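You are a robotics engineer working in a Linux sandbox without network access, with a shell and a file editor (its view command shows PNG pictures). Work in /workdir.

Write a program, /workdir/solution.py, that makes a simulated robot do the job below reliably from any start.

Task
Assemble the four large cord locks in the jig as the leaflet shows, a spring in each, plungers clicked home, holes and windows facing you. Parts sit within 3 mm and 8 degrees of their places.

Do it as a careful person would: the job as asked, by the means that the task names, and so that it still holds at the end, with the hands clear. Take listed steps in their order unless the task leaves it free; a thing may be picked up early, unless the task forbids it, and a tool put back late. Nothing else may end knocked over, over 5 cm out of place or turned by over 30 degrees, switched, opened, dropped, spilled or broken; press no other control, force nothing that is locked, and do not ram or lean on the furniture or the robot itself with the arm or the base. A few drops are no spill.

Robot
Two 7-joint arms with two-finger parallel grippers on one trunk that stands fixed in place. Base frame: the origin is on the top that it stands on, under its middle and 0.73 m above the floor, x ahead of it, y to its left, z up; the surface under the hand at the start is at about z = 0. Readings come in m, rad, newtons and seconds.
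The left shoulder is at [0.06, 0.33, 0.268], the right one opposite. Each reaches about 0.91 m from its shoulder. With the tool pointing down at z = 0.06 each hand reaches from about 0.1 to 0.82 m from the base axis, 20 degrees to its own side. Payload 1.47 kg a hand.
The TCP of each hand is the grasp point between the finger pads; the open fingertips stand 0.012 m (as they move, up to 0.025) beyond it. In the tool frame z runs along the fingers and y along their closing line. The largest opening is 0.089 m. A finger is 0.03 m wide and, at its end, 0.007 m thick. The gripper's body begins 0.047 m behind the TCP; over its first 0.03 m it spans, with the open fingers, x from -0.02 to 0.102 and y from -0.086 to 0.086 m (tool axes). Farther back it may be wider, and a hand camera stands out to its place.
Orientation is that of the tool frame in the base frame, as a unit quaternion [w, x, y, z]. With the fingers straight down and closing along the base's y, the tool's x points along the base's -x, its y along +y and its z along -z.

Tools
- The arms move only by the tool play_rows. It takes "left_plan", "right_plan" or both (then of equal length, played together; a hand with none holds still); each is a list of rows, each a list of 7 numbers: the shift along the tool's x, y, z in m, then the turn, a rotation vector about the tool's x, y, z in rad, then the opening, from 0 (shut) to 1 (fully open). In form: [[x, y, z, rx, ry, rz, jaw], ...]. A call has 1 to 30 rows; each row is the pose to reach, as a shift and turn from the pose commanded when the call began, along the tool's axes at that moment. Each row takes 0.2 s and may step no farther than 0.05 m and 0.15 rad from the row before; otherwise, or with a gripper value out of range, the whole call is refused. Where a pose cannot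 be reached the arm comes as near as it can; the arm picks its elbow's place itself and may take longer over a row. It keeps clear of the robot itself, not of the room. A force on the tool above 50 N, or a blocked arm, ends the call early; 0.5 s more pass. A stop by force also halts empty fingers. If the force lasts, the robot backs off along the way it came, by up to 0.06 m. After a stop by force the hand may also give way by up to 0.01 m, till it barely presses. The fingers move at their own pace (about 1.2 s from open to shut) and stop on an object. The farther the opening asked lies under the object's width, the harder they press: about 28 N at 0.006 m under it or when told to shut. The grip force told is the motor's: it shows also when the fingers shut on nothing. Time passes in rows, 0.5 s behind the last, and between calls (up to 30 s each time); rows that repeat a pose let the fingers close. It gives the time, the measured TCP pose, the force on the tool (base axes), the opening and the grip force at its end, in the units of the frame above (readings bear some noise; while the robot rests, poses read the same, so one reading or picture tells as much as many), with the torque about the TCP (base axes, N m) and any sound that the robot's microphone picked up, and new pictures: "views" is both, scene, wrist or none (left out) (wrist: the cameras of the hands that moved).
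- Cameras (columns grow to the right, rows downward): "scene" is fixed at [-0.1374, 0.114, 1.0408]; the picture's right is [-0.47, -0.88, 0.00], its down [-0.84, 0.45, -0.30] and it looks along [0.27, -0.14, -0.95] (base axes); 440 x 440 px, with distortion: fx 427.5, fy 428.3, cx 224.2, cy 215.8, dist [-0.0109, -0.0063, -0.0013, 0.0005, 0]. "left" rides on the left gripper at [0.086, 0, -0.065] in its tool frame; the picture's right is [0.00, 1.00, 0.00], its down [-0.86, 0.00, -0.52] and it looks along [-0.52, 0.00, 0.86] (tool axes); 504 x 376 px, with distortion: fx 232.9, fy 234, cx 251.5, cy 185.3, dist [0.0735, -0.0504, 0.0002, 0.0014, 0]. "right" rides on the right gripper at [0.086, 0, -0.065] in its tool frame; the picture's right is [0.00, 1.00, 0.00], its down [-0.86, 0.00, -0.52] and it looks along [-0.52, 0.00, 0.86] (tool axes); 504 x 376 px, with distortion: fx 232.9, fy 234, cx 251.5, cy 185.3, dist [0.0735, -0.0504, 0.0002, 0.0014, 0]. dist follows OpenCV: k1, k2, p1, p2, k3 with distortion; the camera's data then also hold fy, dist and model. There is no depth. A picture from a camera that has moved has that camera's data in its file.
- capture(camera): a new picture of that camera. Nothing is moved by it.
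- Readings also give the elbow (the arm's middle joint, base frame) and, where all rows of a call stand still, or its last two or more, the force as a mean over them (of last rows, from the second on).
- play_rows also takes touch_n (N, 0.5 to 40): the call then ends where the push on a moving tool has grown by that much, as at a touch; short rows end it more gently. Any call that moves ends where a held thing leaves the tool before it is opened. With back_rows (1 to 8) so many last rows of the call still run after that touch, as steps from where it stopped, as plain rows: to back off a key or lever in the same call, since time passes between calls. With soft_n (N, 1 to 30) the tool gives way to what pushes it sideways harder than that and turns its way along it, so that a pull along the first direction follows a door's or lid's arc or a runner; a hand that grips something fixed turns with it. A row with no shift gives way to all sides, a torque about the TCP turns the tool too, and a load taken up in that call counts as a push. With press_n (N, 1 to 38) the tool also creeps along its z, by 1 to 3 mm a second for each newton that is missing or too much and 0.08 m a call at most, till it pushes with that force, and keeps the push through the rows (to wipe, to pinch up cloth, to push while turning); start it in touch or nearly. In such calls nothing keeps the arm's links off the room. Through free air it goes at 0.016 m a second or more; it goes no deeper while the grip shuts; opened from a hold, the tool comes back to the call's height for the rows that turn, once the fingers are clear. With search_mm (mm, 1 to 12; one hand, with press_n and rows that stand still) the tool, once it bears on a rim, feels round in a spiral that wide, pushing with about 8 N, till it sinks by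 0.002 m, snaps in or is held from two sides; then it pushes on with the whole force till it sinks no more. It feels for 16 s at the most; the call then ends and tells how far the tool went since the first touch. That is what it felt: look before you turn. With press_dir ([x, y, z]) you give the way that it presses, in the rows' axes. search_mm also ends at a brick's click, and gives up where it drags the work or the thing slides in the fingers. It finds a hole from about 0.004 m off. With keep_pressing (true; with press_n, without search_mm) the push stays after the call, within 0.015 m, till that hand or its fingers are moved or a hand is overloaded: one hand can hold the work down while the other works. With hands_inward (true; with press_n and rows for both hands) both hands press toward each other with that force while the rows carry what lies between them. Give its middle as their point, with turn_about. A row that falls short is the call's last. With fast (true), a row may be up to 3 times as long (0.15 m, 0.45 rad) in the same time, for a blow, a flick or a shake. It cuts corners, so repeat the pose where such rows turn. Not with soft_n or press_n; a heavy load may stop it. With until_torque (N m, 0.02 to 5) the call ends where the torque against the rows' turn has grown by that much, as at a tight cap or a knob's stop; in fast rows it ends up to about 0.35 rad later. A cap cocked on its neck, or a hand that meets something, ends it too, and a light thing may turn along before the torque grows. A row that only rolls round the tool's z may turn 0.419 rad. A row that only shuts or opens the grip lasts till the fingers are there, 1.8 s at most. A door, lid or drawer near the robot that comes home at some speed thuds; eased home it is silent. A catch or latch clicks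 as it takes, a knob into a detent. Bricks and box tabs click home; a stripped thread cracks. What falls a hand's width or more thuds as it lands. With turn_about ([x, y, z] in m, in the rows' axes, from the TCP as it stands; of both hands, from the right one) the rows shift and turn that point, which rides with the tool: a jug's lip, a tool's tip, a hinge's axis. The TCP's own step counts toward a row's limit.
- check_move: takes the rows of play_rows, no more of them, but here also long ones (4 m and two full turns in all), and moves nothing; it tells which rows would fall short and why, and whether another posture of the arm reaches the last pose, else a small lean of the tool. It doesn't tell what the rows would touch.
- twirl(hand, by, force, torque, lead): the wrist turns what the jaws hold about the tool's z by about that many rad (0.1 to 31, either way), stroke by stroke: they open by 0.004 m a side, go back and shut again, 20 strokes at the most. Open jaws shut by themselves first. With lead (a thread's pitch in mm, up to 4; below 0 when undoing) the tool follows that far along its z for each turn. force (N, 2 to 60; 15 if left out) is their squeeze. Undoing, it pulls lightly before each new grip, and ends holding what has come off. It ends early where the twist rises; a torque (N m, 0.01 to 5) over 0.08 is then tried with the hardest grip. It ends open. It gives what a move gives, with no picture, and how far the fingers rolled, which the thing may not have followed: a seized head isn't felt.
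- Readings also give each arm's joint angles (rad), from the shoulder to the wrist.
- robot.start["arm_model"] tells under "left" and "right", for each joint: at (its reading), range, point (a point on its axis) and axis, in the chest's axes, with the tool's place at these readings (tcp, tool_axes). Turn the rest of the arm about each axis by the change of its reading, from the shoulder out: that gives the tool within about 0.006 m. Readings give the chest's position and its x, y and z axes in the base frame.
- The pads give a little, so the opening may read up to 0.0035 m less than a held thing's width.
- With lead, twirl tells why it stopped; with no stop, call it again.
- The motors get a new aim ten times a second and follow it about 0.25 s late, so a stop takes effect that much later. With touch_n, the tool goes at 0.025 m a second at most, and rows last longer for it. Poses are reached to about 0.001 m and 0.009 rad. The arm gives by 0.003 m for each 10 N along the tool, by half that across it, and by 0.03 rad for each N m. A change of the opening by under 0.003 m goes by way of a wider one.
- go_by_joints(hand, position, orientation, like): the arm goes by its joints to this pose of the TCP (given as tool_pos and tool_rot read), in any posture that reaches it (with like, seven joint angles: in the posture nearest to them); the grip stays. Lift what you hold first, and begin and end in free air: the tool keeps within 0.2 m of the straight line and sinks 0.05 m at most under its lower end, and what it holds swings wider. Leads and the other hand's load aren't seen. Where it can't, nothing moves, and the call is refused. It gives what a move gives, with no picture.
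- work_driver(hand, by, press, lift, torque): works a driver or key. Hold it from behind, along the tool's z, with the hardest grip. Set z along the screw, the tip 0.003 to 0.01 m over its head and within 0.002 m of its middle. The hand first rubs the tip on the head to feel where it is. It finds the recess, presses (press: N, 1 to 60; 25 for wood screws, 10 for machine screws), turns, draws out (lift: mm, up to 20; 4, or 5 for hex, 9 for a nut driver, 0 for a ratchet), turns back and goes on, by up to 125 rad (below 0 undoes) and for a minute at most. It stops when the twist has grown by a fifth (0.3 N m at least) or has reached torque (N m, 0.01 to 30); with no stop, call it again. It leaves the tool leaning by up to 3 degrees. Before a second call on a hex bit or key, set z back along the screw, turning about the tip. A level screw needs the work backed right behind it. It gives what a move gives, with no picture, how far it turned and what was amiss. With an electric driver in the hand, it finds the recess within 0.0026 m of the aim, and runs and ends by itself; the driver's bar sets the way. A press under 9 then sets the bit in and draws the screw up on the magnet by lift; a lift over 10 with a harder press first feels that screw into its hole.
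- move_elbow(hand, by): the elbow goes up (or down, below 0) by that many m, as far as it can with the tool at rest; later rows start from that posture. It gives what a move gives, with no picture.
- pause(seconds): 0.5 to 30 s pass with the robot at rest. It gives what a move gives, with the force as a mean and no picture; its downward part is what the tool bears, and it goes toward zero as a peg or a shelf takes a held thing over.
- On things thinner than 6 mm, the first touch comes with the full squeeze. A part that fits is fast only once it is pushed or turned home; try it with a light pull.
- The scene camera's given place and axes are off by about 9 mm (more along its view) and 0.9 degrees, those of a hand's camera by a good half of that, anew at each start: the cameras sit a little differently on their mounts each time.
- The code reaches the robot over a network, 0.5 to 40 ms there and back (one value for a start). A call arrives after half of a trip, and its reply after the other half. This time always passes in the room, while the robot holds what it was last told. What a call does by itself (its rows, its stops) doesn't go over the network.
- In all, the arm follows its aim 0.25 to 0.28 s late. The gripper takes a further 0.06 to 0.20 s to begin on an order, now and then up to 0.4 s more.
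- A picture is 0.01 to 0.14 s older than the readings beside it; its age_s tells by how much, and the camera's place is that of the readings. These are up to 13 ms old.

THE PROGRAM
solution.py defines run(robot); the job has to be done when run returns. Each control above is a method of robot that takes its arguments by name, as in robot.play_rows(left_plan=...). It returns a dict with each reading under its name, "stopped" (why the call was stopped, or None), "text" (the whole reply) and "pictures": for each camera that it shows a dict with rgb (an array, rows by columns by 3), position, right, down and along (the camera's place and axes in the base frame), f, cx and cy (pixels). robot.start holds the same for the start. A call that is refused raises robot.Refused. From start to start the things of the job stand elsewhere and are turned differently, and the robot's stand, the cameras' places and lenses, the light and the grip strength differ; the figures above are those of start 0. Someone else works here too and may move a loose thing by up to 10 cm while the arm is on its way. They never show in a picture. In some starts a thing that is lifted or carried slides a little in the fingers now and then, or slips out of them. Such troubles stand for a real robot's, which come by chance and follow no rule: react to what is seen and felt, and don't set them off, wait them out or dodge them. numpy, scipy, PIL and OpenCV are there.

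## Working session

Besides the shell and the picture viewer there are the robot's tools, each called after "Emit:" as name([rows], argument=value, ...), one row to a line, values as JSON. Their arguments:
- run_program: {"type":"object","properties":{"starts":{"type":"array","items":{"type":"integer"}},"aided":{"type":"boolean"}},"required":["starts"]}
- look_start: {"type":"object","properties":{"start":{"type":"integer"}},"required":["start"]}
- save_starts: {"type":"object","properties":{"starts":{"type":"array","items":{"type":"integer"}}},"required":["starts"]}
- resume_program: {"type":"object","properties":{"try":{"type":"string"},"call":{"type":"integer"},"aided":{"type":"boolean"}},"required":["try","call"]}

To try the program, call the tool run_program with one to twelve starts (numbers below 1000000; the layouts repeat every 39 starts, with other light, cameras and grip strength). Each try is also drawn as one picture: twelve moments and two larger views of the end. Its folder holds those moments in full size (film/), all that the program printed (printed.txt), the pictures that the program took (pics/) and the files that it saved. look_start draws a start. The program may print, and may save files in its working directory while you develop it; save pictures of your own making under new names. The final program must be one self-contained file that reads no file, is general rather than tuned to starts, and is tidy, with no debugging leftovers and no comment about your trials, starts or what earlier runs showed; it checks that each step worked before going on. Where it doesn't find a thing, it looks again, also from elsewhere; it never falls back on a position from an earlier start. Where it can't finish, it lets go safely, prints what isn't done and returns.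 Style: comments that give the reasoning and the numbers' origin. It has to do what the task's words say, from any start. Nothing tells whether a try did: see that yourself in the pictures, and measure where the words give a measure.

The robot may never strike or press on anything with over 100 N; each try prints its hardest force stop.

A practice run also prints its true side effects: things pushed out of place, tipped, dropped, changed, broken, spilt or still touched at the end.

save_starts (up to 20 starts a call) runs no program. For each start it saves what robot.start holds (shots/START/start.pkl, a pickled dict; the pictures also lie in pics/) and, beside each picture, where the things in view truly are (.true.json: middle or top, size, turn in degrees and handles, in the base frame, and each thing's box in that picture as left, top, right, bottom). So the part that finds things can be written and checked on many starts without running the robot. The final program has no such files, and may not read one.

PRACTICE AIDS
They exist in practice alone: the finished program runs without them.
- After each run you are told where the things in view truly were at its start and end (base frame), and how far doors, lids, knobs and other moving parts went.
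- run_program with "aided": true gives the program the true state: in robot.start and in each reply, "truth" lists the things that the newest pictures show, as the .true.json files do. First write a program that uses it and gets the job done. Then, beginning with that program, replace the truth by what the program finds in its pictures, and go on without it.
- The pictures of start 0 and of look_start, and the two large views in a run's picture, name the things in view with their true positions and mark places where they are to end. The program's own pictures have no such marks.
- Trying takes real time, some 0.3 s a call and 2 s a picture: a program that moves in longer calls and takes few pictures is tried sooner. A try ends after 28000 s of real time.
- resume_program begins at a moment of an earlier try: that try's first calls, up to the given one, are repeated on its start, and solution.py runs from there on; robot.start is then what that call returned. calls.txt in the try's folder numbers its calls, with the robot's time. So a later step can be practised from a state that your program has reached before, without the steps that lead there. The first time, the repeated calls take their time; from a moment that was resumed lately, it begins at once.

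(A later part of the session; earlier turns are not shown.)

```bash
cd /workdir; cat src/d_outline.py src/d_part.py src/e_bench.py
```

```text
# ---------------------------------------------------------------- fitting outlines

def strokes(points):
    """An outline is a list of short strokes, each a pair of points."""
    return np.stack([points[..., :-1, :], points[..., 1:, :]], -2)


def line(start, end, count):
    return strokes(np.linspace(start, end, count + 1, axis=-2))


def polygon(corners, count):
    return np.concatenate([line(a, b, count) for a, b in zip(corners, np.roll(corners, -1, axis=0))])


def arc(centre, first, second, count, extent=2 * np.pi):
    """From the first radius vector round by way of the second; the strokes' middles lie on the circle."""
    cos, sin = heading(np.linspace(0, extent, count + 1)).T[:2, :, None] / np.cos(extent / count / 2)
    return strokes(centre[..., None, :] + cos * first[..., None, :] + sin * second[..., None, :])


def fit_outlines(trace, start, spread, reaches):
    """Adjust parameters till outlines lie on the pictures' edges (robust Gauss-Newton).

    trace(parameters) gives a list of (view, pixels, normals); `spread` is how far each parameter
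    may be expected to be from `start`; each round seeks the edges within one of the `reaches` (px).
    """
    x, spread = np.array(start, float), np.array(spread, float)
    for reach in reaches:
        traces, steps = trace(x), np.arange(-reach, reach + 0.1, 0.25)
        profiles = np.concatenate([view.support(pixels[:, None] + steps[:, None] * normals[:, None], normals[:, None], 0.7)
                                   for view, pixels, normals in traces])
        best = np.argmax(profiles * np.exp(-0.5 * (steps / reach) ** 2), axis=1)
        crest = np.maximum(profiles - 0.6 * profiles[np.arange(len(best)), best, None], 0)
        crest *= np.abs(steps - steps[best, None]) < 1.3
        gaps = crest @ steps / (crest.sum(1) + 1e-9)
        strength = np.maximum(profiles[np.arange(len(best)), best], 0) ** 2
        pixels, normals = (np.concatenate([one[i] for one in traces]) for i in (1, 2))
        slopes = np.column_stack([((np.concatenate([one[1] for one in trace(x + 0.01 * change)]) - pixels) * normals).sum(1) / 0.01
                                  for change in np.diag(spread)])
        step = np.zeros(len(x))
        for _ in range(4):
            weights = strength / (1 + ((gaps - slopes @ step) / (0.35 * reach)) ** 2)
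            step = np.linalg.solve(slopes.T * weights @ slopes + np.eye(len(x)),
                                   slopes.T * weights @ gaps - (x - start) / spread)
        x = x + step * spread
    return x


# ---------------------------------------------------------------- the parts' shapes

@dataclass(eq=False)
class Part:
    kind: Kind
    colour: str | None
    centre: np.ndarray
    axis: np.ndarray = field(default_factory=UP.copy)  # from its foot to its top
    hole: np.ndarray | None = None                      # along the cord hole or window, either way
    belief: float = 0.0                                 # log-odds that it is really there

    def __str__(self):
        return f"{self.colour or 'steel'} {self.kind.name}"

    @property
    def upright(self):
        return self.axis[2] > np.cos(15 * DEG)

    def spot(self, height):
        """The point of its axis that lies this far above its foot."""
        return self.centre + (height - self.kind.height / 2) * self.axis

    def balls(self):
        radius, height = self.kind.radius, self.kind.height
        heights = [height / 2] if self.kind is SHELL else np.linspace(radius / 2, height - radius / 2, 4)
        return np.array([[*self.spot(h), radius] for h in heights])

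    def silhouette(self, camera, grown=0.0):
        """Its outline as seen from `camera`. The centre may be an array of many."""
        sight = unit(camera - self.centre)
        side = unit(np.cross(self.axis, sight) + 1e-9)
        radius, half = self.kind.radius - 0.15 * MM + grown, self.kind.height / 2
        if self.kind is SHELL:  # a ball with two flats
            sine = radius / np.linalg.norm(camera - self.centre, axis=-1, keepdims=True)
            rim = arc(sine * sight, side, np.cross(sight, side), 32)
            rise = unit(rim) @ self.axis[:, None]
            kept = np.clip(rise, -half / radius, half / radius)
            ball = kept * self.axis + np.sqrt(1 - kept ** 2) * unit(unit(rim) - rise * self.axis)
            return self.centre[..., None, None, :] + radius * ball
        foot, top = self.spot(-grown), self.spot(2 * half + grown - (self.kind is PLUNGER) * MM)  # its cap is domed
        side, near = radius * side, radius * np.cross(side, self.axis) * np.sign(sight @ self.axis[:, None] + 1e-9)
        return np.concatenate([arc(top, side, -near, 8, np.pi), arc(foot, side, near, 8, np.pi),
                               line(foot + side, top + side, 6), line(foot - side, top - side, 6)], -3)

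    def mouth(self):
        """The inner edge of the chamfer round a shell's bore."""
        side = unit(np.cross(self.axis, [1, 2, 3]))
        return arc(self.spot(20.7 * MM), 7.2 * MM * side, 7.2 * MM * np.cross(self.axis, side), 20)

    def hole_edges(self, holes):
        """The edge of the cord hole or window at the end of each of these directions, and its outward normals."""
        sideways, up, _ = heading(np.linspace(0, 2 * np.pi, 25)).T
        if self.kind is SHELL:  # round, 3.2 mm above the ball's centre
            sideways, up = 4.2 * sideways, 3.2 + 4.2 * up
            out = np.sqrt(13.9 ** 2 - sideways ** 2 - up ** 2)
        else:  # square above and rounded below, in a flat
            sideways, up = np.clip(WINDOW[0] * sideways, -WINDOW[1], WINDOW[1]), np.clip(WINDOW[2] + WINDOW[0] * up, WINDOW[3], WINDOW[4])
            out = np.minimum(WINDOW[5], np.sqrt(6.8 ** 2 - sideways ** 2))
        frames = np.stack([holes, np.cross(self.axis, holes), np.broadcast_to(self.axis, holes.shape)], -2)
        edges = strokes(np.c_[out, sideways, up] @ frames) * MM
        normals = edges.mean(-2) if self.kind is SHELL else edges.mean(-2) - (edges.mean(-2) @ self.axis)[..., None] * self.axis
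        return self.centre + edges, unit(normals)


WINDOW = np.array([5.0, 4.0, -2.0, -6.8, 1.8, 5.8])


# ---------------------------------------------------------------- the map of the bench

@dataclass(eq=False)
class Nest:
    number: int
    colour: str
    centre: np.ndarray
    parts: dict = field(default_factory=dict)  # what has been put in, by kind


class Bench:
    """Where the jig, the parts and the obstacles are. Obstacles are kept as balls (x, y, z, r)."""

    # The leaflet stands 0.16 m or more behind the jig, leaning back by 1 in 2. Cartons and spools
    # begin 0.26 m behind the jig, and all of it is lower than 0.29 m.
    LEAFLET_FOOT, LEAFLET_HALF_WIDTH, LEAFLET_SLOPE = 0.16, 0.215, 0.5
    STOCK_FRONT, STOCK_HEIGHT = 0.26, 0.29

    def __init__(self, centre, yaw):
        self.parts = []
        self.bumps = np.zeros((0, 4))  # things that the fingers met and no picture explained
        self.leaflet_foot = self.LEAFLET_FOOT
        self.nests = [Nest(i + 1, colour, centre) for i, colour in enumerate(LOCK_COLOURS)]
        self.place_jig(centre, yaw)

    def place_jig(self, centre, yaw):
        self.centre, self.yaw, self.axes = centre, yaw, turn(yaw * UP)
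        for i, nest in enumerate(self.nests):
            nest.centre = self.from_jig([0, (1.5 - i) * NEST_PITCH, 0])

    def from_jig(self, points):
        return self.centre + np.asarray(points) @ self.axes.T

    def to_jig(self, points):
        return (points - self.centre) @ self.axes

    def add(self, part):
        self.parts.append(part)
        ahead, left, _ = self.to_jig(part.centre)
        if abs(left) < self.LEAFLET_HALF_WIDTH:  # a part that is in sight is not under the leaflet
            self.leaflet_foot = max(self.leaflet_foot, min(ahead + 0.025, 0.2))

    def forget(self, part):
        self.parts = [other for other in self.parts if other is not part]

    def fixed_balls(self):
        def slab(size, ahead=0.0, left=0.0):
            x, y = (np.linspace(-s / 2, s / 2, int(s / 0.004) + 2) for s in size[:2])
            return grid(x + ahead, y + left, [size[2]], [0.0])

        tab_middle = (JIG_SIZE[1] + TAB_SIZE[1]) / 2
        leaflet = grid([0.0], np.linspace(-1, 1, 22) * (self.LEAFLET_HALF_WIDTH - 0.01),
                       np.arange(0.04, 0.275, 0.02), [0.01])
        leaflet[:, 0] = self.leaflet_foot + 0.011 + self.LEAFLET_SLOPE * leaflet[:, 2]
        balls = np.concatenate([slab(JIG_SIZE), slab(TAB_SIZE, left=tab_middle), slab(TAB_SIZE, left=-tab_middle),
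                                slab(BLOCK_SIZE, ahead=BLOCK_BEHIND_JIG), leaflet])
        balls[:, :3] = self.from_jig(balls[:, :3])
        heights = np.arange(0.0, 0.3, 0.02)
        columns = [grid(base[:1], base[1:2], heights, [0.052]) for base in ARM_BASES.values()]
        flanges = [np.c_[base + 0.056 * heading(np.arange(40) * 9 * DEG) + 0.004 * UP, np.full(40, 0.008)]
                   for base in ARM_BASES.values()]
        pole = [grid([0.0], [0.0], heights, [0.025]), [[0, 0, 0, POLE_FOOT_RADIUS]],
                grid([0.03, 0.045, 0.06], [-0.014, 0, 0.014], [0.1], [0.016])]  # with its plate
        return np.concatenate([balls, *columns, *flanges, *pole])

    def clearance(self, poses, opening, ignoring=()):
        """The hand's distance from the nearest obstacle at each pose, counted up to 20 mm."""
        parts = self.parts + [part for nest in self.nests for part in nest.parts.values()]
        balls = np.concatenate([self.fixed_balls(), self.bumps]
                               + [part.balls() for part in parts if part not in ignoring])
        corners, axes, limit = hand_corners(poses, opening), tool_axes(poses), 0.02
        local = self.to_jig(corners)
        to_stock = np.maximum(self.STOCK_FRONT - local[..., 0], local[..., 2] - self.STOCK_HEIGHT)
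        gap = np.minimum(np.minimum(to_stock, local[..., 2]).min(1), limit)
        for (low, high), box in zip(hand_boxes(opening), np.split(corners, corners.shape[1] // 8, axis=1)):
            reach = limit + balls[:, 3:]
            near = balls[((balls[:, :3] > box.min((0, 1)) - reach) & (balls[:, :3] < box.max((0, 1)) + reach)).all(1)]
            if len(near):
                inside = (near[:, :3] - poses[:, None, :3]) @ axes
                outside = np.linalg.norm(inside - np.clip(inside, low, high), axis=-1)
                gap = np.minimum(gap, (outside - near[:, 3]).min(1))
        return gap

    def hides(self, camera, points):
        """Is the jig, a lock in it, the block or the robot in the line of sight?"""
        box = np.array([[-0.5, -0.5, 0], [0.5, 0.5, 1]])
        lock = np.array([2 * SHELL.radius, 2 * SHELL.radius, FOOT_IN_JIG[PLUNGER] + PLUNGER.height])
        jig = np.array([box * JIG_SIZE, box * BLOCK_SIZE + [BLOCK_BEHIND_JIG, 0, 0],
                        *(box * lock + self.to_jig(nest.centre) for nest in self.nests if nest.parts)])
        robot = [[base - [0.05, 0.05, 0], base + [0.05, 0.05, 0.3]] for base in ARM_BASES.values()]
        robot += [[[-0.04, -0.04, 0], [0.04, 0.04, 0.1]], [[-0.1, -0.03, 0.09], [0.075, 0.03, 0.11]]]
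        return (crosses_boxes(self.to_jig(camera), self.to_jig(points), jig)
                | crosses_boxes(camera, points, np.array(robot)))

    def is_open_bench(self, points, margin=0.0):
        """Could a loose part be here, this far from the jig, the block, the leaflet and the robot?"""
        ahead, left, _ = np.moveaxis(np.abs(self.to_jig(points)), -1, 0)
        behind = self.to_jig(points)[..., 0]
        taken = (ahead < JIG_SIZE[0] / 2 + margin) & (left < JIG_SIZE[1] / 2 + margin)
        taken |= (ahead < TAB_SIZE[0] / 2 + margin) & (left < JIG_SIZE[1] / 2 + TAB_SIZE[1] + margin)
        taken |= (np.abs(behind - BLOCK_BEHIND_JIG) < BLOCK_SIZE[0] / 2 + margin) & (left < BLOCK_SIZE[1] / 2 + margin)
        taken |= behind > np.where(left < self.LEAFLET_HALF_WIDTH, 0.19, self.STOCK_FRONT) - margin
        taken |= level_distance(points, np.zeros(3)) < POLE_FOOT_RADIUS + margin
        for base in ARM_BASES.values():
            taken |= level_distance(points, base) < ARM_FOOT_RADIUS + margin
        return ~taken
```

```bash
cd /workdir; cat src/e_see.py
```

```text
# ---------------------------------------------------------------- seeing parts

def neighbours(image, scale, step):
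    """The image as it is one `step` (m, to the right and down) away; `scale` gives the pixels to a metre."""
    rows, columns = np.indices(scale.shape, np.float32)
    return cv2.remap(image, columns + float(step[0]) * scale, rows + float(step[1]) * scale, cv2.INTER_NEAREST,
                     borderMode=cv2.BORDER_REPLICATE)


def oddness(view, scale):
    """How much each pixel differs from those 3 to 9 mm away, in the direction where it differs least.

    Plain ground, soft shadows and straight edges all go on unchanged in some direction; small things do not.
    """
    sharp, soft = (cv2.GaussianBlur(view.logs, (0, 0), blur) for blur in (0.6, 0.9))
    leeway = cv2.morphologyEx(soft, cv2.MORPH_GRADIENT, np.ones((3, 3))) / 4  # for pixels right on an edge
    ground, thirds = np.dstack([soft, leeway.mean(-1)]), np.full(3, 1 / 3, np.float32)
    least = np.inf
    for way in heading(np.arange(16) * np.pi / 8):
        others = [neighbours(ground, scale, far * way) for far in (3 * MM, 6 * MM, 9 * MM)]
        differences = (np.abs(sharp - other[..., :3]) @ thirds - other[..., 3] for other in others)
        least = np.minimum(least, sum(np.maximum(difference, 0) for difference in differences) / 3)
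    return np.sqrt(cv2.GaussianBlur(least, (0, 0), 0.8))


class Scene:
    """A hand camera's view of the bench, prepared for finding the loose parts in it."""

    RANGE = 0.3  # farther off, a spring is under 6 pixels wide

    def __init__(self, view, bench):
        self.view, self.bench = view, bench
        drop = -view.rays(np.dstack(np.indices((view.height, view.width))[::-1]))[..., 2]
        self.scale = (view.focal[0] * np.maximum(drop, 0.05) / (view.place[2] - 7 * MM)).astype(np.float32)
        self.odd = oddness(view, self.scale)
        sharp, soft = (cv2.GaussianBlur(view.logs.mean(-1), (0, 0), blur) for blur in (0.5, 1.5))
        self.grain = cv2.GaussianBlur(np.abs(sharp - soft), (0, 0), 0.8) + 0.002
        # `clear` is 0 where the fingers or the top of the jig would hide a loose part.
        clear, slices = np.ones_like(self.odd), np.linspace(-0.5, 0.5, 9)  # slices, as the lens bends long edges
        solids = [view.from_tool(grid(*box.T)) for box in hand_boxes(view.opening)[:FINGER_BOXES]]
        solids += [bench.from_jig(grid([-0.5, 0.5], pair, [1]) * JIG_SIZE) for pair in zip(slices, slices[1:])]
        for corners in solids:
            if ((corners - view.place) @ view.axes[:, 2] > 0.01).all():
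                cv2.fillConvexPoly(clear, cv2.convexHull(view.project(corners).round().astype(np.int32)), 0)
        self.clear = cv2.erode(clear, np.ones((3, 3)), borderValue=0)

    def pixel_size(self, point):
        return np.linalg.norm(point - self.view.place, axis=-1).mean() / self.view.focal[0]

    def ring(self, part, grown):
        return self.view.project(part.silhouette(self.view.place, grown).mean(-2))

    def mean(self, values, pixels, least=1e-3):
        """The mean over the pixels that are not hidden, of which there should be the share `least`."""
        shown = self.view.read(pixels, self.clear)
        return (values * shown).mean(-1) / np.maximum(shown.mean(-1), least)

    def support(self, outline):
        pixels, normals = self.view.trace(outline)
        return self.mean(self.view.support(pixels, normals, 1.4), pixels, 0.7)

    def fit(self, part):
        """How well the part explains the picture, at each of its centres: 0 is not at all, 1 is very well."""
        if part.kind is not SPRING:
            return self.support(part.silhouette(self.view.place))

        def level(grown, least):
            pixels = self.ring(part, grown)
            return self.mean(self.view.read(pixels, self.odd), pixels, least)

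        # A spring has no clean edge: it is an odd patch on plain ground.
        inside = 0.7 * level(-0.7 * MM, 0.7) + 0.3 * level(-2.3 * MM, 0.7)
        return 2 * (inside - level(0.7 * MM + 2 * self.pixel_size(part.centre), 1e-3)) / (inside + 0.05)

    def slide(self, part, through, reach):
        """Where, near the line of sight through a point, the part fits best at its own height: (fit, part)."""
        camera, pixel = self.view.place, self.pixel_size(through)
        coarse = max(2 * pixel, reach / 6)
        for reach, step in ((reach, coarse), (0.7 * coarse, 0.23 * coarse)):
            sight = unit(through - camera)
            side, span = unit(np.cross(sight, UP) + 1e-9), np.arange(-reach, reach + step / 2, step)
            rays = through - camera + grid(span, span) @ [side, np.cross(sight, side)]
            centres = camera + rays * (part.centre[2] - camera[2]) / np.minimum(rays[:, 2:], -1e-6)
            scores = self.fit(replace(part, centre=centres))
            through = centres[np.argmax(scores)]
        return scores.max(), replace(part, centre=through)

    def rate(self, part, fit):
        """Give the part its colour and its belief. The weights are logistic fits to labelled pictures."""
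        view = self.view
        inner = np.concatenate([self.ring(part, -share * part.kind.radius) for share in (0.2, 0.4, 0.6)])
        outer = self.ring(part, 5 * MM)
        inner, outer = (pixels[view.read(pixels, self.clear) > 0.5] for pixels in (inner, outer))
        if min(len(inner) / 3, len(outer)) < 10 or not self.bench.is_open_bench(part.centre, part.kind.radius - 3 * MM):
            return replace(part, belief=-np.inf)
        (red, green, blue), ground = np.median(view.read(inner, view.logs), axis=0), view.read(outer, view.logs)
        odd = np.percentile(view.read(inner, self.odd), 25)
        off_hue = abs(red - green - 0.55 * (green - blue))  # grey, beige and wood all lie on this line
        lighter = green - np.median(ground[:, 1])
        if part.kind is not SPRING:
            bore = 8 * max(self.support(part.mouth()) - 0.25, 0) if part.kind is SHELL else 0
            colour = "beige" if red - blue + 0.2 * lighter > 0.05 else "black"
            return replace(part, colour=colour, belief=28 * fit + 55 * odd - 22 * off_hue + bore - 22)
        # Steel wire is finely striped, a little bluer than any ground, and makes it about 30 % darker.
        stripes = np.log(np.percentile(view.read(inner, self.grain), 30) / np.percentile(view.read(outer, self.grain), 70))
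        redder = np.clip(red - green - np.percentile(ground[:, 0] - ground[:, 1], 20), -0.08, 0.08)
        return replace(part, belief=2.5 * stripes - 45 * redder - 15 * abs(lighter + 0.3) - 13 * off_hue + 23 * odd - 4.5)

    def best(self, kind, point, reach):
        """The likeliest part of this kind near `point`, standing or lying."""
        fit, part = self.slide(Part(kind, None, kind.height / 2 * UP), point, reach)
        if kind is not SHELL and fit > 0.25:
            lying = [Part(kind, None, kind.radius * UP, heading(yaw)) for yaw in np.arange(0, 180, 22.5) * DEG]
            other_fit, other = max((self.slide(one, part.centre, 4 * MM) for one in lying), key=lambda one: one[0])
            if other_fit > fit + LYING:  # one that lies along the line of sight looks much like one that stands
                fit, part = other_fit, other
        return self.rate(part, fit)

    def identify(self, point):
        """The likeliest part of any kind near `point`. The larger goes first, since bits of it look like the smaller."""
        tried = []
        for kind in (SHELL, PLUNGER, SPRING):
            tried.append(self.best(kind, point, 0.8 * kind.radius + 4 * MM))
            if tried[-1].belief > 0.5:
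                break
        return max(tried, key=lambda part: part.belief)

    def refined(self, part):
        """The part with its outline fitted to a fraction of a pixel."""
        if part.kind is SPRING:
            return part
        with_bore = part.kind is SHELL and self.support(part.mouth()) > 0.35

        def moved(x):
            return replace(part, centre=part.centre + [*x[:2], 0], axis=turn(x[2] * UP) @ part.axis)

        def outline(x):
            return np.concatenate([moved(x).silhouette(self.view.place)] + ([moved(x).mouth()] if with_bore else []))

        shown = self.view.read(self.view.trace(outline(np.zeros(3)))[0], self.clear) > 0.5
        return moved(fit_outlines(lambda x: [(self.view, *self.view.trace(outline(x)[shown]))],
                                  np.zeros(3), [2 * MM, 2 * MM, 15 * DEG], (2, 1.5, 1.5)))

    def hole_fits(self, part, holes):
        """How well the picture draws the hole or window at the near end of each of these directions."""
        holes = holes * np.sign(holes @ (self.view.place - part.centre) + 1e-9)[:, None]
        edges, outward = part.hole_edges(holes)
        facing = np.clip(outward @ unit(self.view.place - part.centre) / 0.3, 0, 1)
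        pixels, normals = self.view.trace(edges)
        return self.mean(facing * sum(self.view.support(pixels, normals, blur) for blur in BLURS) / len(BLURS), pixels, 0.7)

    def within_range(self, points):
        sight = points - self.view.place
        return ((np.linalg.norm(sight, axis=-1) < self.RANGE) & (unit(sight)[..., 2] < -0.3)
                & ~self.bench.hides(self.view.place, points))

    def shows(self, part):
        """Would the whole of this part be in sight?"""
        return self.within_range(part.centre) and self.view.read(self.ring(part, 0), self.clear).mean() > 0.85

    def covers(self, part, point):
        """Does this point fall on the part in the picture?"""
        sight = unit(point - self.view.place)
        return (np.linalg.norm(np.cross(part.balls()[:, :3] - point, sight), axis=1) < part.kind.radius + 4 * MM).any()

    def candidates(self):
        """Points of the open bench, at a part's height, where something stands out; the plainest first."""
        view, near = self.view, np.clip(np.log2(self.scale / 900) / 1.5, 0, 1)
        odd = sum(share * cv2.GaussianBlur(self.odd * self.clear, (0, 0), blur) for share, blur in ((1 - near, 2), (near, 6)))
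        ridge = np.max([neighbours(odd, self.scale, 12 * MM * way) + neighbours(odd, self.scale, -12 * MM * way)
                        for way in heading(np.arange(12) * np.pi / 12)], axis=0) / 2
        rays = view.rays(peaks((odd - ridge) * self.clear, 11, 0.05)[:, ::-1])
        points = view.place + rays * (7 * MM - view.place[2]) / np.minimum(rays[:, 2:], -1e-6)
        return points[self.within_range(points) & self.bench.is_open_bench(points)]

    def parts(self):
        """All that may be a part."""
        found = []
        for point in self.candidates()[:30]:
            if not any(part.belief > 0 and self.covers(part, point) for part in found):
                found.append(self.identify(point))
        found.sort(key=lambda part: -part.kind.radius * 1e4 * (part.belief > 0.5) - part.belief)
        kept = []
        for part in found:
            if part.belief > -4 and not any(self.covers(other, part.centre) for other in kept):
                kept.append(part)
        return [part for part in kept if self.shows(part)]


LYING = 0.1
BLURS=(0.7,1.4)
```

```bash
cd /workdir; cat src/f_arm.py
```

```text
# ---------------------------------------------------------------- moving an arm

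class Setback(Exception):
    """A step did not work out; it may be tried again."""


CLEAR_HEIGHT = 0.056  # 10 mm above a finished lock, the tallest thing in the work area
ROW_SHIFT, ROW_TURN = 0.045, 0.14  # just under the limits for one row
CARRY_SHIFT = 0.025                # slower with a part, so that one that slips out does not roll far


class Arm:
    """One arm. Rows are relative to the pose last commanded, so that pose is kept here."""

    def __init__(self, robot, side):
        self.robot, self.side, self.base = robot, side, ARM_BASES[side]
        model = robot.start["arm_model"][side]
        self.roll_sense = -np.sign(np.dot(model["axis"][6], model["tool_axes"][2]))
        self.mount = None          # the camera's mounting error, once it has been measured
        self.bias = np.zeros(3)    # from the told TCP to the one that the camera's place implies
        self.held = None
        self.note(robot.start)
        self.jaw = min(self.opening, MAX_OPENING)
        self.take_measured_pose()

    def note(self, reply):
        self.reply = reply
        told = np.array(reply[f"{self.side}_tool_pos"])
        if self.side in reply["pictures"]:
            self.bias = View(reply["pictures"][self.side]).tool_place - told
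        self.place = told + self.bias
        self.axes = Rotation.from_quat(np.roll(reply[f"{self.side}_tool_rot"], -1)).as_matrix()
        self.opening = reply[f"{self.side}_opening"]

    def take_measured_pose(self):
        """After a stop the robot commands the pose that it has come to."""
        self.pose = pose_of(self.place, self.axes)
        middle = bearing(self.place - self.base) + np.pi + self.roll_sense * self.reply[f"{self.side}_joint angles"][6]
        self.pose[3] = middle + wrap(self.pose[3] - middle)
        self.aim_axes, self.trim = self.axes, np.zeros(3)

    def unwrapped(self, poses):
        """The wrist cannot turn the camera past the side of the arm's own base: count yaw from there."""
        azimuth = bearing(poses[..., :3] - self.base)
        poses = poses.copy()
        poses[..., 3] = azimuth + (poses[..., 3] - azimuth) % (2 * np.pi)
        return poses

    def may_reach(self, poses):
        """A quick guess at reach; check_move has the last word."""
        wrist = poses[:, :3] - 0.25 * tool_axes(poses)[..., 2] - self.base
        stretch = np.linalg.norm(wrist - 0.268 * UP, axis=1)
        facing = np.abs(wrap(poses[:, 3] - bearing(poses[:, :3] - self.base)))
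        return (level_distance(wrist, np.zeros(3)) > 0.165) & (stretch < 0.71) & (facing > 22 * DEG)

    def effort(self, poses):
        """Roughly the number of rows that it takes to get to these poses."""
        change = self.unwrapped(poses) - self.pose
        return np.maximum(np.linalg.norm(change[:, :3], axis=1) / ROW_SHIFT,
                          np.linalg.norm(change[:, 3:], axis=1) / ROW_TURN)

    # Paths are arrays of poses, one to a row.

    def leg(self, start, end, swing=False):
        """A straight leg, or one that swings round the base. It ends gently: a hard stop overshoots by 3 mm."""
        ends = np.array([start, end])
        length = np.linalg.norm(end[:3] - start[:3])
        if swing:
            radius, azimuth = level_distance(ends, self.base), bearing(ends[:, :3] - self.base)
            ends[:, 0], ends[:, 1] = radius, azimuth
            length = np.linalg.norm((ends[1, :3] - ends[0, :3]) * [1, radius.max(), 1])
        rows = max(length / (CARRY_SHIFT if self.held else ROW_SHIFT), np.linalg.norm(end[3:] - start[3:]) / ROW_TURN)
        if rows < 1e-4:
            return np.zeros((0, 5))
        steps = np.r_[0.4, np.ones(int(np.ceil(max(rows - 1.4, 0)))), 0.55, 0.28, 0.12, 0.05]
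        path = ends[0] + (np.cumsum(steps) / steps.sum())[:, None] * (ends[1] - ends[0])
        if swing:
            path[:, :2] = (self.base + path[:, :1] * heading(path[:, 1]))[:, :2]
        return path

    def route(self, goal, bench, opening):
        """A path to `goal` that is clear of obstacles, or None: up, across (by way of a detour), down."""
        goal = self.unwrapped(goal)
        height = CLEAR_HEIGHT + (self.held.hang if self.held else 0)
        start, end = raised(np.array([self.pose, goal]), opening, height)
        if self.effort(goal[None])[0] < 1:
            start, end = self.pose, goal
        margin = min(8 * MM, bench.clearance(np.array([start, end]), opening).min() - 1 * MM)

        azimuths = bearing(np.array([start, end])[:, :3] - self.base)
        options = grid([0.2, 0.28, 0.36, 0.44], np.linspace(azimuths.min() - 0.4, azimuths.max() + 0.4, 7),
                       [max(start[2], end[2]), 0.33], np.linspace(start[3], end[3], 3), [0.0])
        vias = np.c_[(self.base + options[:, :1] * heading(options[:, 1]))[:, :2], options[:, 2:]]
        vias = vias[np.abs(vias[:, 3] - options[:, 1] - np.pi) < np.pi - 20 * DEG]
        detour = np.linalg.norm(vias[:, :3] - start[:3], axis=1) + np.linalg.norm(vias[:, :3] - end[:3], axis=1)
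        for stops in itertools.chain([[start, end]], ([start, via, end] for via in vias[np.argsort(detour)])):
            across = np.concatenate([self.leg(a, b, swing=True) for a, b in zip(stops, stops[1:])] + [[end]])
            between = np.concatenate([across, (across[1:] + across[:-1]) / 2])
            if bench.clearance(between, opening).min() >= margin:
                return np.concatenate([self.leg(self.pose, start), across, self.leg(end, goal)])
        return None

    def plan(self, path):
        shifts = (path[:, :3] - self.pose[:3]) @ self.aim_axes
        turns = turn_vector(self.aim_axes.T @ tool_axes(path))
        for i in range(1, len(turns)):  # past half a turn, keep counting the same way round
            if np.linalg.norm(turns[i] - turns[i - 1]) > np.pi:
                turns[i] -= 2 * np.pi * unit(turns[i])
        return {f"{self.side}_plan": np.c_[shifts, turns, np.full(len(path), self.jaw / MAX_OPENING)].tolist()}

    def can_follow(self, path):
        sparse = path[np.unique(np.linspace(0, len(path) - 1, 30).round().astype(int))]
        return "every row is in reach" in self.robot.check_move(**self.plan(sparse))

    def follow(self, path, look=False, **options):
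        """Play the path, with a picture at its end if asked; False if it was stopped or fell short."""
        pieces = np.array_split(path, -(-len(path) // 30))
        for piece in pieces:
            views = "wrist" if look and piece is pieces[-1] else "none"
            self.note(self.robot.play_rows(**self.plan(piece), views=views, **options))
            self.pose, self.aim_axes = piece[-1].copy(), tool_axes(piece[-1])
            astray = (np.linalg.norm(self.place - self.pose[:3]) > 8 * MM
                      or np.linalg.norm(turn_vector(self.axes.T @ self.aim_axes)) > 3 * DEG)
            if self.reply["stopped"] or astray:
                self.take_measured_pose()
                return False
        return True

    def straight(self, goal, **options):
        """A short straight move. With touch_n the robot goes slowly by itself, so it needs no easing."""
        goal = shifted(goal, self.trim)
        goal[3] = self.pose[3] + wrap(goal[3] - self.pose[3])
        if "touch_n" in options:
            rows = max(np.linalg.norm(goal[:3] - self.pose[:3]) / 0.005, np.linalg.norm(goal[3:] - self.pose[3:]) / ROW_TURN)
            return self.follow(np.linspace(self.pose, goal, int(rows) + 2)[1:], **options)
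        return self.follow(np.array([*self.leg(self.pose, goal), goal]), **options)

    def learn_trim(self):
        """A move ends about 0.5 mm off at random; what goes beyond that stays, and can be aimed off."""
        error = self.pose[:3] - self.trim - self.place
        self.trim = self.trim + error * np.maximum(0.3, 1 - 0.7 * MM / (np.abs(error) + 1e-9))

    def set_jaw(self, opening, look=False):
        self.jaw = min(opening, MAX_OPENING)
        self.follow(self.pose[None], look)

    def view(self):
        """The picture that came with the last move, or else a new one."""
        if self.side not in self.reply["pictures"]:
            self.follow(self.pose[None], look=True)
        return View(self.reply["pictures"][self.side], self.mount, self.opening)
```

```bash
cd /workdir; cat src/g_job.py; cat dev/stub.py dev/log.py dev/opt.py
```

```text
# ---------------------------------------------------------------- the job

@dataclass
class Held:
    """A part in the fingers, in the tool frame."""
    part: Part
    centre: np.ndarray
    axis: np.ndarray
    yaw: float | None  # of its hole, from the hand's yaw

    @property
    def hang(self):
        kind = self.part.kind
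        return kind.grip_height - kind.grip_depth

    @property
    def upright_pitch(self):
        return np.arctan2(-self.axis[0], -self.axis[2])


LOOK_HEIGHT = 0.031    # the fingertips pass over the jig and over any loose part
GRASP_ROOM = 8 * MM    # opening beyond a part's width: several times the error of aim
GENTLE_TOUCH = 3.5     # N; the force reading's noise is about 0.7 N


class Job:
    def __init__(self, robot):
        self.robot = robot
        self.arms = [Arm(robot, side) for side in ARM_BASES]
        self.main = self.bench = None
        self.cells = self.unseen = None
        self.outlooks, self.search_rounds = {}, 0

    # ---- getting about

    def travel(self, arm, goals, opening=None, below=None):
        """Go to the first of the goals that is in reach (with its pose `below`) and look; tell which, or None."""
        for other in self.arms:
            if other is not arm:
                self.park(other)
        return self.move(arm, goals, opening, below, look=True)

    def move(self, arm, goals, opening=None, below=None, look=False):
        opening = arm.jaw if opening is None else opening
        refused = np.zeros((0, 5))
        for i, goal in enumerate(arm.unwrapped(goals)):
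            if (np.abs(refused - goal) < [0.025, 0.025, 0.025, 25 * DEG, 5 * DEG]).all(1).any():
                continue
            path = arm.route(goal, self.bench, max(opening, arm.opening))
            if path is not None:
                beyond = [] if below is None else [np.r_[below[i, :3], goal[3:]]]
                if arm.can_follow(np.array([*path, *beyond, goal])):
                    arm.jaw, arm.trim = opening, np.zeros(3)
                    if not arm.follow(np.array([*path, goal]), look):
                        raise Setback(f"the {arm.side} arm was stopped on its way")
                    arm.learn_trim()
                    return i
            refused = np.vstack([refused, goal])
            if len(refused) >= 10:
                break
        return None

    def park(self, arm):
        """High up and well to its own side, where it is out of the other arm's way."""
        outward = np.sign(arm.base[1])
        if outward * arm.place[1] > 0.5 and arm.place[2] > 0.24:
            return
        options = grid(outward * np.array([60, 45, 75]) * DEG, np.arange(12) * 30 * DEG)
        places = arm.base + 0.32 * heading(options[:, 0]) + 0.33 * UP
        goals = np.c_[places, options[:, 1], np.zeros(len(options))]
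        goals = goals[arm.may_reach(goals)]
        self.move(arm, goals[np.argsort(arm.effort(goals))])

    def usable(self, arm, poses, opening, room, ignoring=()):
        usable = arm.may_reach(poses)
        if usable.any():
            usable[usable] = self.bench.clearance(poses[usable], opening, ignoring) >= room
        return usable

    # ---- the jig

    def locate_jig(self):
        found = find_jig(View(self.robot.start["pictures"]["scene"]))
        self.bench = Bench(*found)
        self.arms.sort(key=lambda arm: level_distance(arm.base, self.bench.centre))
        self.main = arm = self.arms[0]
        views = []
        for yaw, opening in ((90, MAX_OPENING), (0, 0.045), (180, 0.02), (270, MAX_OPENING)):
            yaws = self.bench.yaw + (yaw + np.array([0, 20, -20, 40, -40])) * DEG
            goals = poses_holding(self.bench.centre, np.array([0.02, 0, 0.11]), yaws, 0.0)
            if self.travel(arm, goals[self.usable(arm, goals, opening, 10 * MM)], opening) is not None:
                views.append(arm.view())
        arm.mount = calibrate(views)
        self.bench.place_jig(*fit_jig(views, self.bench))
        self.lay_out_search()
        for view in views:
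            self.update_map(view)

    # ---- finding parts

    def lay_out_search(self):
        """Cells of bench to look at, and for each arm the poses that would show them."""
        bench, half = self.bench, JIG_SIZE[:2] / 2 + 5 * MM
        local = np.concatenate([grid(np.arange(-0.32, 0.26, 0.02), np.arange(-0.46, 0.47, 0.02), [0.005]),
                                grid([-half[0], half[0]], np.linspace(-half[1], half[1], 12), [0.005])])
        local = local[bench.is_open_bench(bench.from_jig(local))]
        self.cells = bench.from_jig(local)
        # Parts lie within an arm's length of the jig; the strip beyond is for strays.
        self.unseen = np.where((np.abs(local[:, :2]) < [0.24, 0.37]).all(1), 1.0, 0.1 * self.search_rounds)
        # Each new round looks from lower down, and from other places.
        height, phase = (0.14, 0.11, 0.09)[min(self.search_rounds, 2)], 0.37 * self.search_rounds % 1
        self.search_rounds += 1
        for arm in self.arms:
            options = np.concatenate([grid([radius], np.arange(-2.2 + phase * 0.07 / radius, 2.2, 0.07 / radius),
                                           (np.arange(8) + phase) * 45 * DEG)
                                      for radius in np.arange(0.17, 0.7, 0.075)])
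            places = arm.base + options[:, :1] * heading(options[:, 1]) + height * UP
            poses = np.c_[places, options[:, 1] + options[:, 2], np.zeros(len(options))]
            poses = poses[(np.abs(bench.to_jig(places)[:, :2]) < [0.3, 0.42]).all(1)]
            poses = poses[self.usable(arm, poses, MAX_OPENING, 15 * MM)]
            self.outlooks[arm] = poses, np.array([self.cells_shown(pose) for pose in poses]).reshape(-1, len(self.cells))

    def cells_shown(self, pose):
        """With the fingers down and open, the camera shows the bench well in this rectangle."""
        camera = camera_places(pose[None])[0]
        ahead, left = ((self.cells - camera) @ turn(pose[3] * UP))[:, :2].T / camera[2]
        shown = (ahead > -0.05) & (ahead < 0.75) & (np.abs(left) < 0.8)
        shown[shown] = ~self.bench.hides(camera, self.cells[shown])
        return shown

    def look_somewhere_new(self):
        for arm in self.arms:
            poses, shown = self.outlooks[arm]
            gain = shown @ self.unseen
            # The other arm is only called out for what the main one cannot show.
            order = np.argsort(-gain / (1 + arm.effort(poses) / 60))
            order = order[gain[order] > 1.9]
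            chosen = self.travel(arm, poses[order], MAX_OPENING) if len(order) else None
            if chosen is not None:
                self.unseen[shown[order[chosen]]] = 0
                self.update_map(self.look(arm))
                return True
        return False

    def look(self, arm):
        view = arm.view()
        if arm.mount is None:
            arm.mount = calibrate([view])
            view.set_mount(arm.mount)
        return view

    def update_map(self, view):
        for part in spot_parts(view, self.bench):
            if all(level_distance(part.centre, known.centre) > 15 * MM for known in self.bench.parts):
                self.bench.add(part)

    def lost(self, part):
        """It is not where it was thought to be: the bench round there is the first place to look."""
        self.bench.forget(part)
        distance = level_distance(self.cells, part.centre)
        self.unseen = np.maximum(self.unseen, np.where(distance < 0.13, 10.0, np.where(distance < 0.25, 1.0, 0.0)))

    def find(self, kind, colour):
        while True:
            matches = [part for part in self.bench.parts if (part.kind, part.colour) == (kind, colour)]
            if matches:
                return min(matches, key=lambda part: level_distance(part.centre, self.bench.centre))
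            if not self.look_somewhere_new():
                if self.search_rounds >= 2:
                    raise Setback(f"no {colour or 'steel'} {kind.name} is to be seen")
                self.lay_out_search()

    def inspect(self, part, prefer):
        """Look at a part from close by, if possible along the yaw `prefer`, modulo 180 degrees."""
        # Elevation, distance and pitch; the low ones show a hole best, the others fit in tight places.
        stances = np.array([[30, 85, 38], [36, 115, 25], [62, 115, 0], [50, 135, 0], [32, 140, 25], [38, 175, 0]])
        options = grid(np.arange(len(stances)), (prefer or 0) + np.arange(24) * 15 * DEG)
        (elevation, distance, pitch), yaw = (stances[options[:, 0].astype(int)] * [DEG, MM, DEG]).T, options[:, 1]
        cameras = part.centre + distance[:, None] * (np.sin(elevation)[:, None] * UP - np.cos(elevation)[:, None] * heading(yaw))
        opening = 2 * part.kind.radius + 0.03
        poses = raised(poses_holding(cameras, MOUNT_PLACE, yaw, pitch), opening, LOOK_HEIGHT)
        cost = 400 * distance + (0 if prefer is None else np.abs(wrap(yaw - prefer, np.pi)) / DEG)
        for arm in self.arms:
            good = self.usable(arm, poses, opening, 6 * MM) & self.in_sight(poses, opening, part)
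            goals = poses[good][np.argsort((cost + arm.effort(poses))[good])]
            if len(goals) and self.travel(arm, goals, opening) is not None:
                return self.measure(arm, part)
        self.bench.forget(part)
        raise Setback(f"no hand can get a look at the {part}")

    def in_sight(self, poses, opening, part):
        foot = at_height(part.centre, 3 * MM)
        return would_see(poses, opening, part.centre) & ~self.bench.hides(camera_places(poses), foot)

    def measure(self, arm, part):
        view = self.look(arm)
        found = measure_part(part, view, self.bench)
        if not found:
            self.lost(part)
        self.update_map(view)
        if not found:
            raise Setback(f"the {part} is not where it was")
        return view

    # ---- picking up and setting down

    def grasps(self, arm, part, for_jig):
        """Poses in which the arm could grip the part, the best first."""
        kind, width = part.kind, 2 * part.kind.radius
        options = grid((part.yaw or 0) + np.arange(36) * 10 * DEG,
                       np.array([0] if for_jig else [0, 15, 25, 33, -20, -35]) * DEG,
                       np.array([0, 3, -3, 6, -6, 9, -9, 12, -12]) * MM)
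        yaw, pitch, offset = options.T
        askew = np.zeros(len(yaw)) if part.yaw is None else np.abs(wrap(yaw - part.yaw, np.pi))
        local = np.c_[offset, 0 * offset, np.full(len(yaw), fingertip(width) - kind.grip_depth)]
        poses = poses_holding(part.spot(kind.grip_height), local, yaw, pitch)
        # For the jig, a window has to show between the fingers; pads on a shell's holes would twist it.
        good = arm.may_reach(poses) & (askew <= (21 if for_jig and kind is PLUNGER else 61 if kind is SHELL else 90) * DEG)
        if not good.any():
            return poses[good]
        room = np.zeros(len(poses))
        room[good] = self.bench.clearance(poses[good], width + GRASP_ROOM, [part])
        good &= room >= (2.5 if for_jig else 0.7) * MM
        cost = (arm.effort(poses) / 10 + np.abs(offset) / (2 * MM) + np.abs(pitch) / (8 * DEG) + askew / (10 * DEG)
                + 3 * np.maximum(4 - room / MM, 0) + 2 * ~self.in_sight(raised(poses, width, LOOK_HEIGHT), width, part))
        return poses[good][np.argsort(cost[good])]

    def pick(self, arm, part, grasps):
        """Grip the part and lift it. False if none of the grasps is in reach."""
        width = 2 * part.kind.radius
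        opening = width + GRASP_ROOM
        if not len(grasps):
            return False
        hovers = raised(grasps, opening, LOOK_HEIGHT)
        tight = self.bench.clearance(hovers, opening) < 5 * MM
        hovers[tight] = raised(grasps[tight], opening, CLEAR_HEIGHT)
        chosen = self.travel(arm, hovers, opening, below=grasps)
        if chosen is None:
            return False
        before = part.centre
        if self.in_sight(hovers[[chosen]], opening, part)[0]:
            self.measure(arm, part)
        if np.linalg.norm(part.centre - before) > 4 * MM:
            raise Setback(f"the {part} has moved")
        self.close_on(arm, part, shifted(grasps[chosen], part.centre - before))
        self.bench.forget(part)
        return True

    def close_on(self, arm, part, grasp):
        width = 2 * part.kind.radius
        if not arm.straight(grasp, touch_n=GENTLE_TOUCH) and arm.place[2] > grasp[2] + 2 * MM:
            self.lift(arm)
            raise Setback(f"the fingers met something beside the {part}")
        arm.set_jaw(part.kind.squeeze_to)
        centre = (part.centre - arm.place) @ arm.axes * [1, 0, 1]  # the fingers centre it between them
        arm.held = Held(part, centre, part.axis @ arm.axes, None if part.yaw is None else wrap(part.yaw - arm.pose[3], np.pi))

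    def lift(self, arm):
        arm.straight(raised(arm.pose, arm.opening, CLEAR_HEIGHT + (arm.held.hang if arm.held else 0)))

    def let_go(self, arm):
        """Open a little; the part is then where the hand had it."""
        held, arm.held = arm.held, None
        part = held.part
        part.centre, part.axis = arm.place + arm.axes @ held.centre, arm.axes @ held.axis
        part.yaw = None if held.yaw is None else arm.pose[3] + held.yaw
        arm.set_jaw(2 * part.kind.radius + GRASP_ROOM)
        return part

    def set_down(self, arm):
        """Stand the held part on a free spot where the main hand can take it from any side."""
        bench, held = self.bench, arm.held
        spots = bench.from_jig(grid(np.arange(-0.18, 0.08, 0.02), np.arange(-0.3, 0.31, 0.02), [0.0]))
        reach = level_distance(spots, self.main.base)
        free = bench.is_open_bench(spots, 0.04) & (reach > 0.22) & (reach < 0.58) & (level_distance(spots, np.zeros(3)) > 0.18)
        free &= level_distance(spots, self.arms[1].base) > 0.26
        for part in bench.parts:
            free &= level_distance(spots, part.centre) > 0.05
        spots = spots[free][np.argsort(level_distance(spots[free], arm.place))][:40]
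        options = grid(np.arange(len(spots)), arm.pose[3] + np.arange(12) * 30 * DEG)
        centres = spots[options[:, 0].astype(int)] + (bench.centre[2] + held.part.kind.height / 2) * UP * [0, 0, 1]
        poses = poses_holding(centres, held.centre, options[:, 1], held.upright_pitch)
        poses = poses[self.usable(arm, poses, arm.opening + GRASP_ROOM, 0.5 * MM)]
        poses = poses[np.argsort(arm.effort(poses) + level_distance(poses, arm.place) / 0.02)]
        chosen = self.travel(arm, raised(poses, arm.opening, CLEAR_HEIGHT + held.hang), below=poses)
        if chosen is None:
            raise Setback("there is no free spot in reach")
        arm.straight(poses[chosen], touch_n=GENTLE_TOUCH)
        bench.add(self.let_go(arm))
        self.lift(arm)

    def fetch(self, kind, colour):
        """End with such a part upright in the main hand. An awkward one is first moved into the open."""
        part = self.find(kind, colour)
        for _ in range(4):
            self.inspect(part, part.yaw)
            if kind is PLUNGER and abs(wrap(self.main.pose[3] - part.yaw, np.pi)) > 25 * DEG:
                self.inspect(part, part.yaw)
            if self.pick(self.main, part, self.grasps(self.main, part, for_jig=True)):
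                return
            for arm in self.arms:
                if self.pick(arm, part, self.grasps(arm, part, for_jig=False)):
                    self.set_down(arm)
                    break
            else:
                break
        raise Setback(f"the {part} cannot be gripped where it is")

    # ---- work in the jig

    def bring_over(self, target, foot_height):
        """Hold the part just over `target`, its hole along the jig's front-to-back line. Returns that pose."""
        arm, held = self.main, self.main.held

        def poses():
            yaws = self.bench.yaw - (held.yaw or 0) + np.array([np.pi, 0])
            return poses_holding(at_height(target, foot_height + held.part.kind.height / 2), held.centre, yaws, 0.0)

        options = np.flatnonzero(self.usable(arm, poses(), arm.opening, 1 * MM))
        chosen = self.travel(arm, poses()[options])
        if chosen is None:
            raise Setback("the nest is out of reach")
        if not measure_held(held, self.look(arm)):
            raise Setback(f"the {held.part} is no longer in the fingers")
        pose = poses()[options[chosen]]
        return pose

    def look_at_nest(self, nest):
        arm = self.main
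        arm.straight(raised(arm.pose, arm.jaw, CLEAR_HEIGHT), look=True)
        return self.look(arm)

    def seat_shell(self, nest):
        arm, top = self.main, nest.centre[2] + JIG_SIZE[2]
        self.fetch(SHELL, nest.colour)
        over = self.bring_over(nest.centre, top + 6 * MM)
        arm.straight(raised(shifted(over, -0.03 * UP), arm.opening, top + 0.7 * MM), touch_n=GENTLE_TOUCH)
        shell = self.let_go(arm)
        shell.centre = nest.centre + (FOOT_IN_JIG[SHELL] + SHELL.height / 2) * UP
        nest.parts[SHELL] = shell
        measure_part(shell, self.look_at_nest(nest), self.bench)

    def drop_spring(self, nest):
        arm, rim = self.main, nest.centre[2] + SHELL_TOP
        self.fetch(SPRING, None)
        over = self.bring_over(nest.parts[SHELL].centre, rim + 5 * MM)
        arm.straight(raised(shifted(over, -0.03 * UP), arm.opening, rim + 0.7 * MM), touch_n=GENTLE_TOUCH)
        nest.parts[SPRING] = self.let_go(arm)
        yaws = arm.pose[3] + np.array([0, 30, -30, 60, -60, 180]) * DEG
        goals = raised(poses_holding(at_height(nest.centre, rim + 0.085), MOUNT_PLACE, yaws, 0.0), arm.opening, CLEAR_HEIGHT)
        self.travel(arm, goals[self.usable(arm, goals, arm.opening, 8 * MM)])
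        self.look(arm)

    def click_plunger(self, nest):
        arm, rim = self.main, nest.centre[2] + SHELL_TOP
        self.fetch(PLUNGER, nest.colour)
        gap = 4 * MM
        over = self.bring_over(nest.parts[SHELL].centre, rim + gap)
        travel = gap + SHELL_TOP - FOOT_IN_JIG[PLUNGER]
        arm.straight(shifted(over, -(gap + 5 * MM) * UP), touch_n=GENTLE_TOUCH)
        arm.straight(shifted(over, -(travel + 4 * MM) * UP), touch_n=9)
        nest.parts[PLUNGER] = plunger = self.let_go(arm)
        arm.jaw = 2 * SHELL.radius + GRASP_ROOM
        measure_part(plunger, self.look_at_nest(nest), self.bench)

    def assemble(self):
        self.locate_jig()
        setbacks = 0
        for kind, step in ((SHELL, self.seat_shell), (SPRING, self.drop_spring), (PLUNGER, self.click_plunger)):
            for nest in self.bench.nests:
                while kind not in nest.parts:
                    try:
                        step(nest)
                    except Setback as setback:
                        print("setback:", setback)
                        setbacks += 1
                        if setbacks > 5:
                            return
                        for arm in self.arms:
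                            if arm.held:
                                self.lost(self.let_go(arm))
        self.park(self.main)


def run(robot):
    Job(robot).assemble()


# ================= development shim: perception from the truth =================
KINDS = {'shell': SHELL, 'spring': SPRING, 'plunger': PLUNGER}
def _truth(view): return [t for t in view.picture['truth'] if 'lock ' in t['name'] and 'leaflet' not in t['name']]
def calibrate(views): return np.zeros(6)
def fit_jig(views, bench):
    for view in views:
        for t in view.picture['truth']:
            if t['name'] == 'spring block':
                yaw = bench.yaw + wrap((t['yaw'] + 90) * DEG - bench.yaw, np.pi)
                return at_height(t['centre'], 0) - 0.095 * heading(yaw), yaw
    return bench.centre, bench.yaw
def _colour(view, t):
    if 'spring' in t['name']: return None
    c = np.array(t['centre']); r = t['size'][0] / 2; px = view.project(c); R = r * 233 / np.linalg.norm(c - view.place)
    g = grid(np.linspace(-1, 1, 21), np.linspace(-1, 1, 21)); w = view.read(px + g[np.hypot(*g.T) < 0.75] * R)
    return 'beige' if np.percentile(w[:, 1], 60) > 0.55 * np.median(view.rgb[:200, :, 1]) and np.median(w[:, 0] / (w[:, 2] + 5)) > 1.15 else 'black'
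def spot_parts(view, bench):
    out = []
    for t in _truth(view):
        c = np.array(t['centre'])
        if c[2] < 0.016 and view.in_frame(view.project(c), 25) and np.linalg.norm(c - view.place) < 0.31 and view.project(c)[1] < 205 and not bench.hides(view.place, c[None])[0]:
            out.append(Part(KINDS[t['name'].split()[-1]], _colour(view, t), c)); print('     spot', out[-1], c)
    return out
def measure_part(part, view, bench):
    T = [t for t in _truth(view) if part.kind.name in t['name'] and level_distance(t['centre'], part.centre) < 0.012]
    if not T: return False
    t = T[0]
    if part.colour != _colour(view, t): print('     COLOUR', part.colour, '->', _colour(view, t))
    if part.colour != _colour(view, t) and t['centre'][2] < 0.016 and part.yaw is None: return False
    part.centre = np.array(t['centre']); part.yaw = None if part.kind is SPRING else (t['yaw'] + 90) * DEG
    if t['tilt'] > 20: print('     LYING', t)
    return True
def measure_held(held, view):
    T = [t for t in _truth(view) if held.part.kind.name in t['name'] and np.linalg.norm(view.to_tool(np.array(t['centre'])) - held.centre) < 0.015]
    if not T: return view.opening > held.part.kind.squeeze_to + 0.001
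    c = view.to_tool(np.array(T[0]['centre'])) * [1, 0, 1]
    if np.abs(c - held.centre).max() > 0.0015: held.centre = c
    if held.yaw is not None:
        yaw = wrap((T[0]['yaw'] + 90) * DEG - pose_of(view.tool_place, view.tool_axes)[3], np.pi); print('     yaw in hand', round(held.yaw / DEG, 1), '->', round(yaw / DEG, 1)); held.yaw = yaw
    return True


# ================= development shim: logging =================
import pickle, sys, time, traceback
np.set_printoptions(suppress=True, precision=4, linewidth=200)
_view_init = View.__init__
def _vi(self, picture, *a, **k):
    _view_init(self, picture, *a, **k); self.picture = picture
View.__init__ = _vi
LOG = []; POSES = []; LIMIT = globals().get('LIMIT', 1100)
def _stack():
    f = sys._getframe(2); names = []; loc = {}
    while f is not None and f.f_code.co_name != 'run':
        n = f.f_code.co_name
        if n not in ('follow', 'call', '<genexpr>', '<listcomp>', 'assemble'): names.append(n)
        for k in ('part', 'nest', 'arm'):
            if k in f.f_locals and k not in loc: loc[k] = f.f_locals[k]
        f = f.f_back
    return names[::-1], loc
def lock_truth(reply):
    return [t for t in reply.get('truth', []) if 'lock ' in t['name'] and 'leaflet' not in t['name']]
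class Spy:
    def __init__(s, robot):
        s.r = robot; s.start = robot.start; s.Refused = robot.Refused; s.n = 0; s.t0 = time.time(); s.job = None
        for c, p in s.start['pictures'].items(): p['truth'] = s.start.get('truth', [])
    def __getattr__(s, name):
        def call(**kw):
            if time.time() - s.t0 > LIMIT: raise SystemExit
            t = time.time(); rep = getattr(s.r, name)(**kw); s.n += 1
            names, loc = _stack(); side = 'left' if 'left_plan' in kw else 'right'
            head = f"{s.n} [{t-s.t0:.0f}+{time.time()-t:.1f}] {'/'.join(names)}"
            if name == 'check_move':
                if 'every row is in reach' not in rep: print(head, side, 'REFUSED', [v[:150] for k, v in rep.items() if 'short' in k])
                return rep
            extra = {k: (v[:90] if isinstance(v, str) else v) for k, v in rep.items() if v and (k in ('stopped', 'heard') or 'short' in k)}
            if name == 'play_rows':
                R = Rotation.from_quat(np.roll(rep[side + '_tool_rot'], -1)).as_matrix(); p = pose_of(rep[side + '_tool_pos'], R)
                POSES.append((side, p, rep[side + '_joint angles'], rep[side + '_elbow']))
                print(head, f"t{rep['t']:.0f}", side[0], len(kw[side + '_plan']), (p[:3] * 1000).round(1), (wrap(p[3:]) / DEG).round(1), 'o', rep[side + '_opening'], 'F', rep[side + '_wrist_force'], extra or '')
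            else: print(head, name, extra or '')
            for c, p in rep.get('pictures', {}).items():
                p['truth'] = rep.get('truth', [])
                arm = next((a for a in s.job.arms if a.side == c), None); b = s.job.bench
                part = loc.get('part') or (arm and arm.held and arm.held.part)
                LOG.append(dict(n=s.n, tag='/'.join(names), cam=c, pic=p, opening=rep.get(c + '_opening', 0), mount=arm and arm.mount, jig=b and (b.centre, b.yaw),
                                part=part and (part.kind.name, part.colour, part.centre.copy(), part.yaw, part.axis.copy()), nest=loc.get('nest') and loc['nest'].number,
                                held=arm and arm.held and (arm.held.centre.copy(), arm.held.yaw, arm.held.axis.copy())))
                if arm and rep.get('truth'):
                    v = View(p); near = [t for t in lock_truth(rep) if np.linalg.norm(np.subtract(t['centre'], v.tool_place)[:2]) < 0.02 or (part and level_distance(t['centre'], part.centre) < 0.02 and not arm.held)]
                    print('     #%d' % (len(LOG) - 1), '; '.join(f"{t['name'].split()[-1]} {t['centre']} y{t['yaw']:.0f} t{t['tilt']}" + (f" tool{(v.to_tool(np.array(t['centre']))*1000).round(1)}" if arm.held else '') for t in near), f'held{(arm.held.centre*1000).round(1)}' if arm.held else '')
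            return rep
        return call
_Job_init = Job.__init__
def _ji(self, robot, *a):
    robot.job = self; _Job_init(self, robot, *a)
Job.__init__ = _ji
_run = run
def run(robot):
    try: _run(Spy(robot))
    except SystemExit: print('WATCHDOG')
    except Exception: traceback.print_exc(file=sys.stdout); raise
    finally: pickle.dump(LOG, open('log.pkl', 'wb')); pickle.dump(POSES, open('poses.pkl', 'wb'))
JIG=(0.265,0.07,0); OFF=(0.001,0.001,0); PLAN=[('swirl',0.3),('shake',0.012),('swirl',0.6),('shake',0.03),('shake',0.06)]
```

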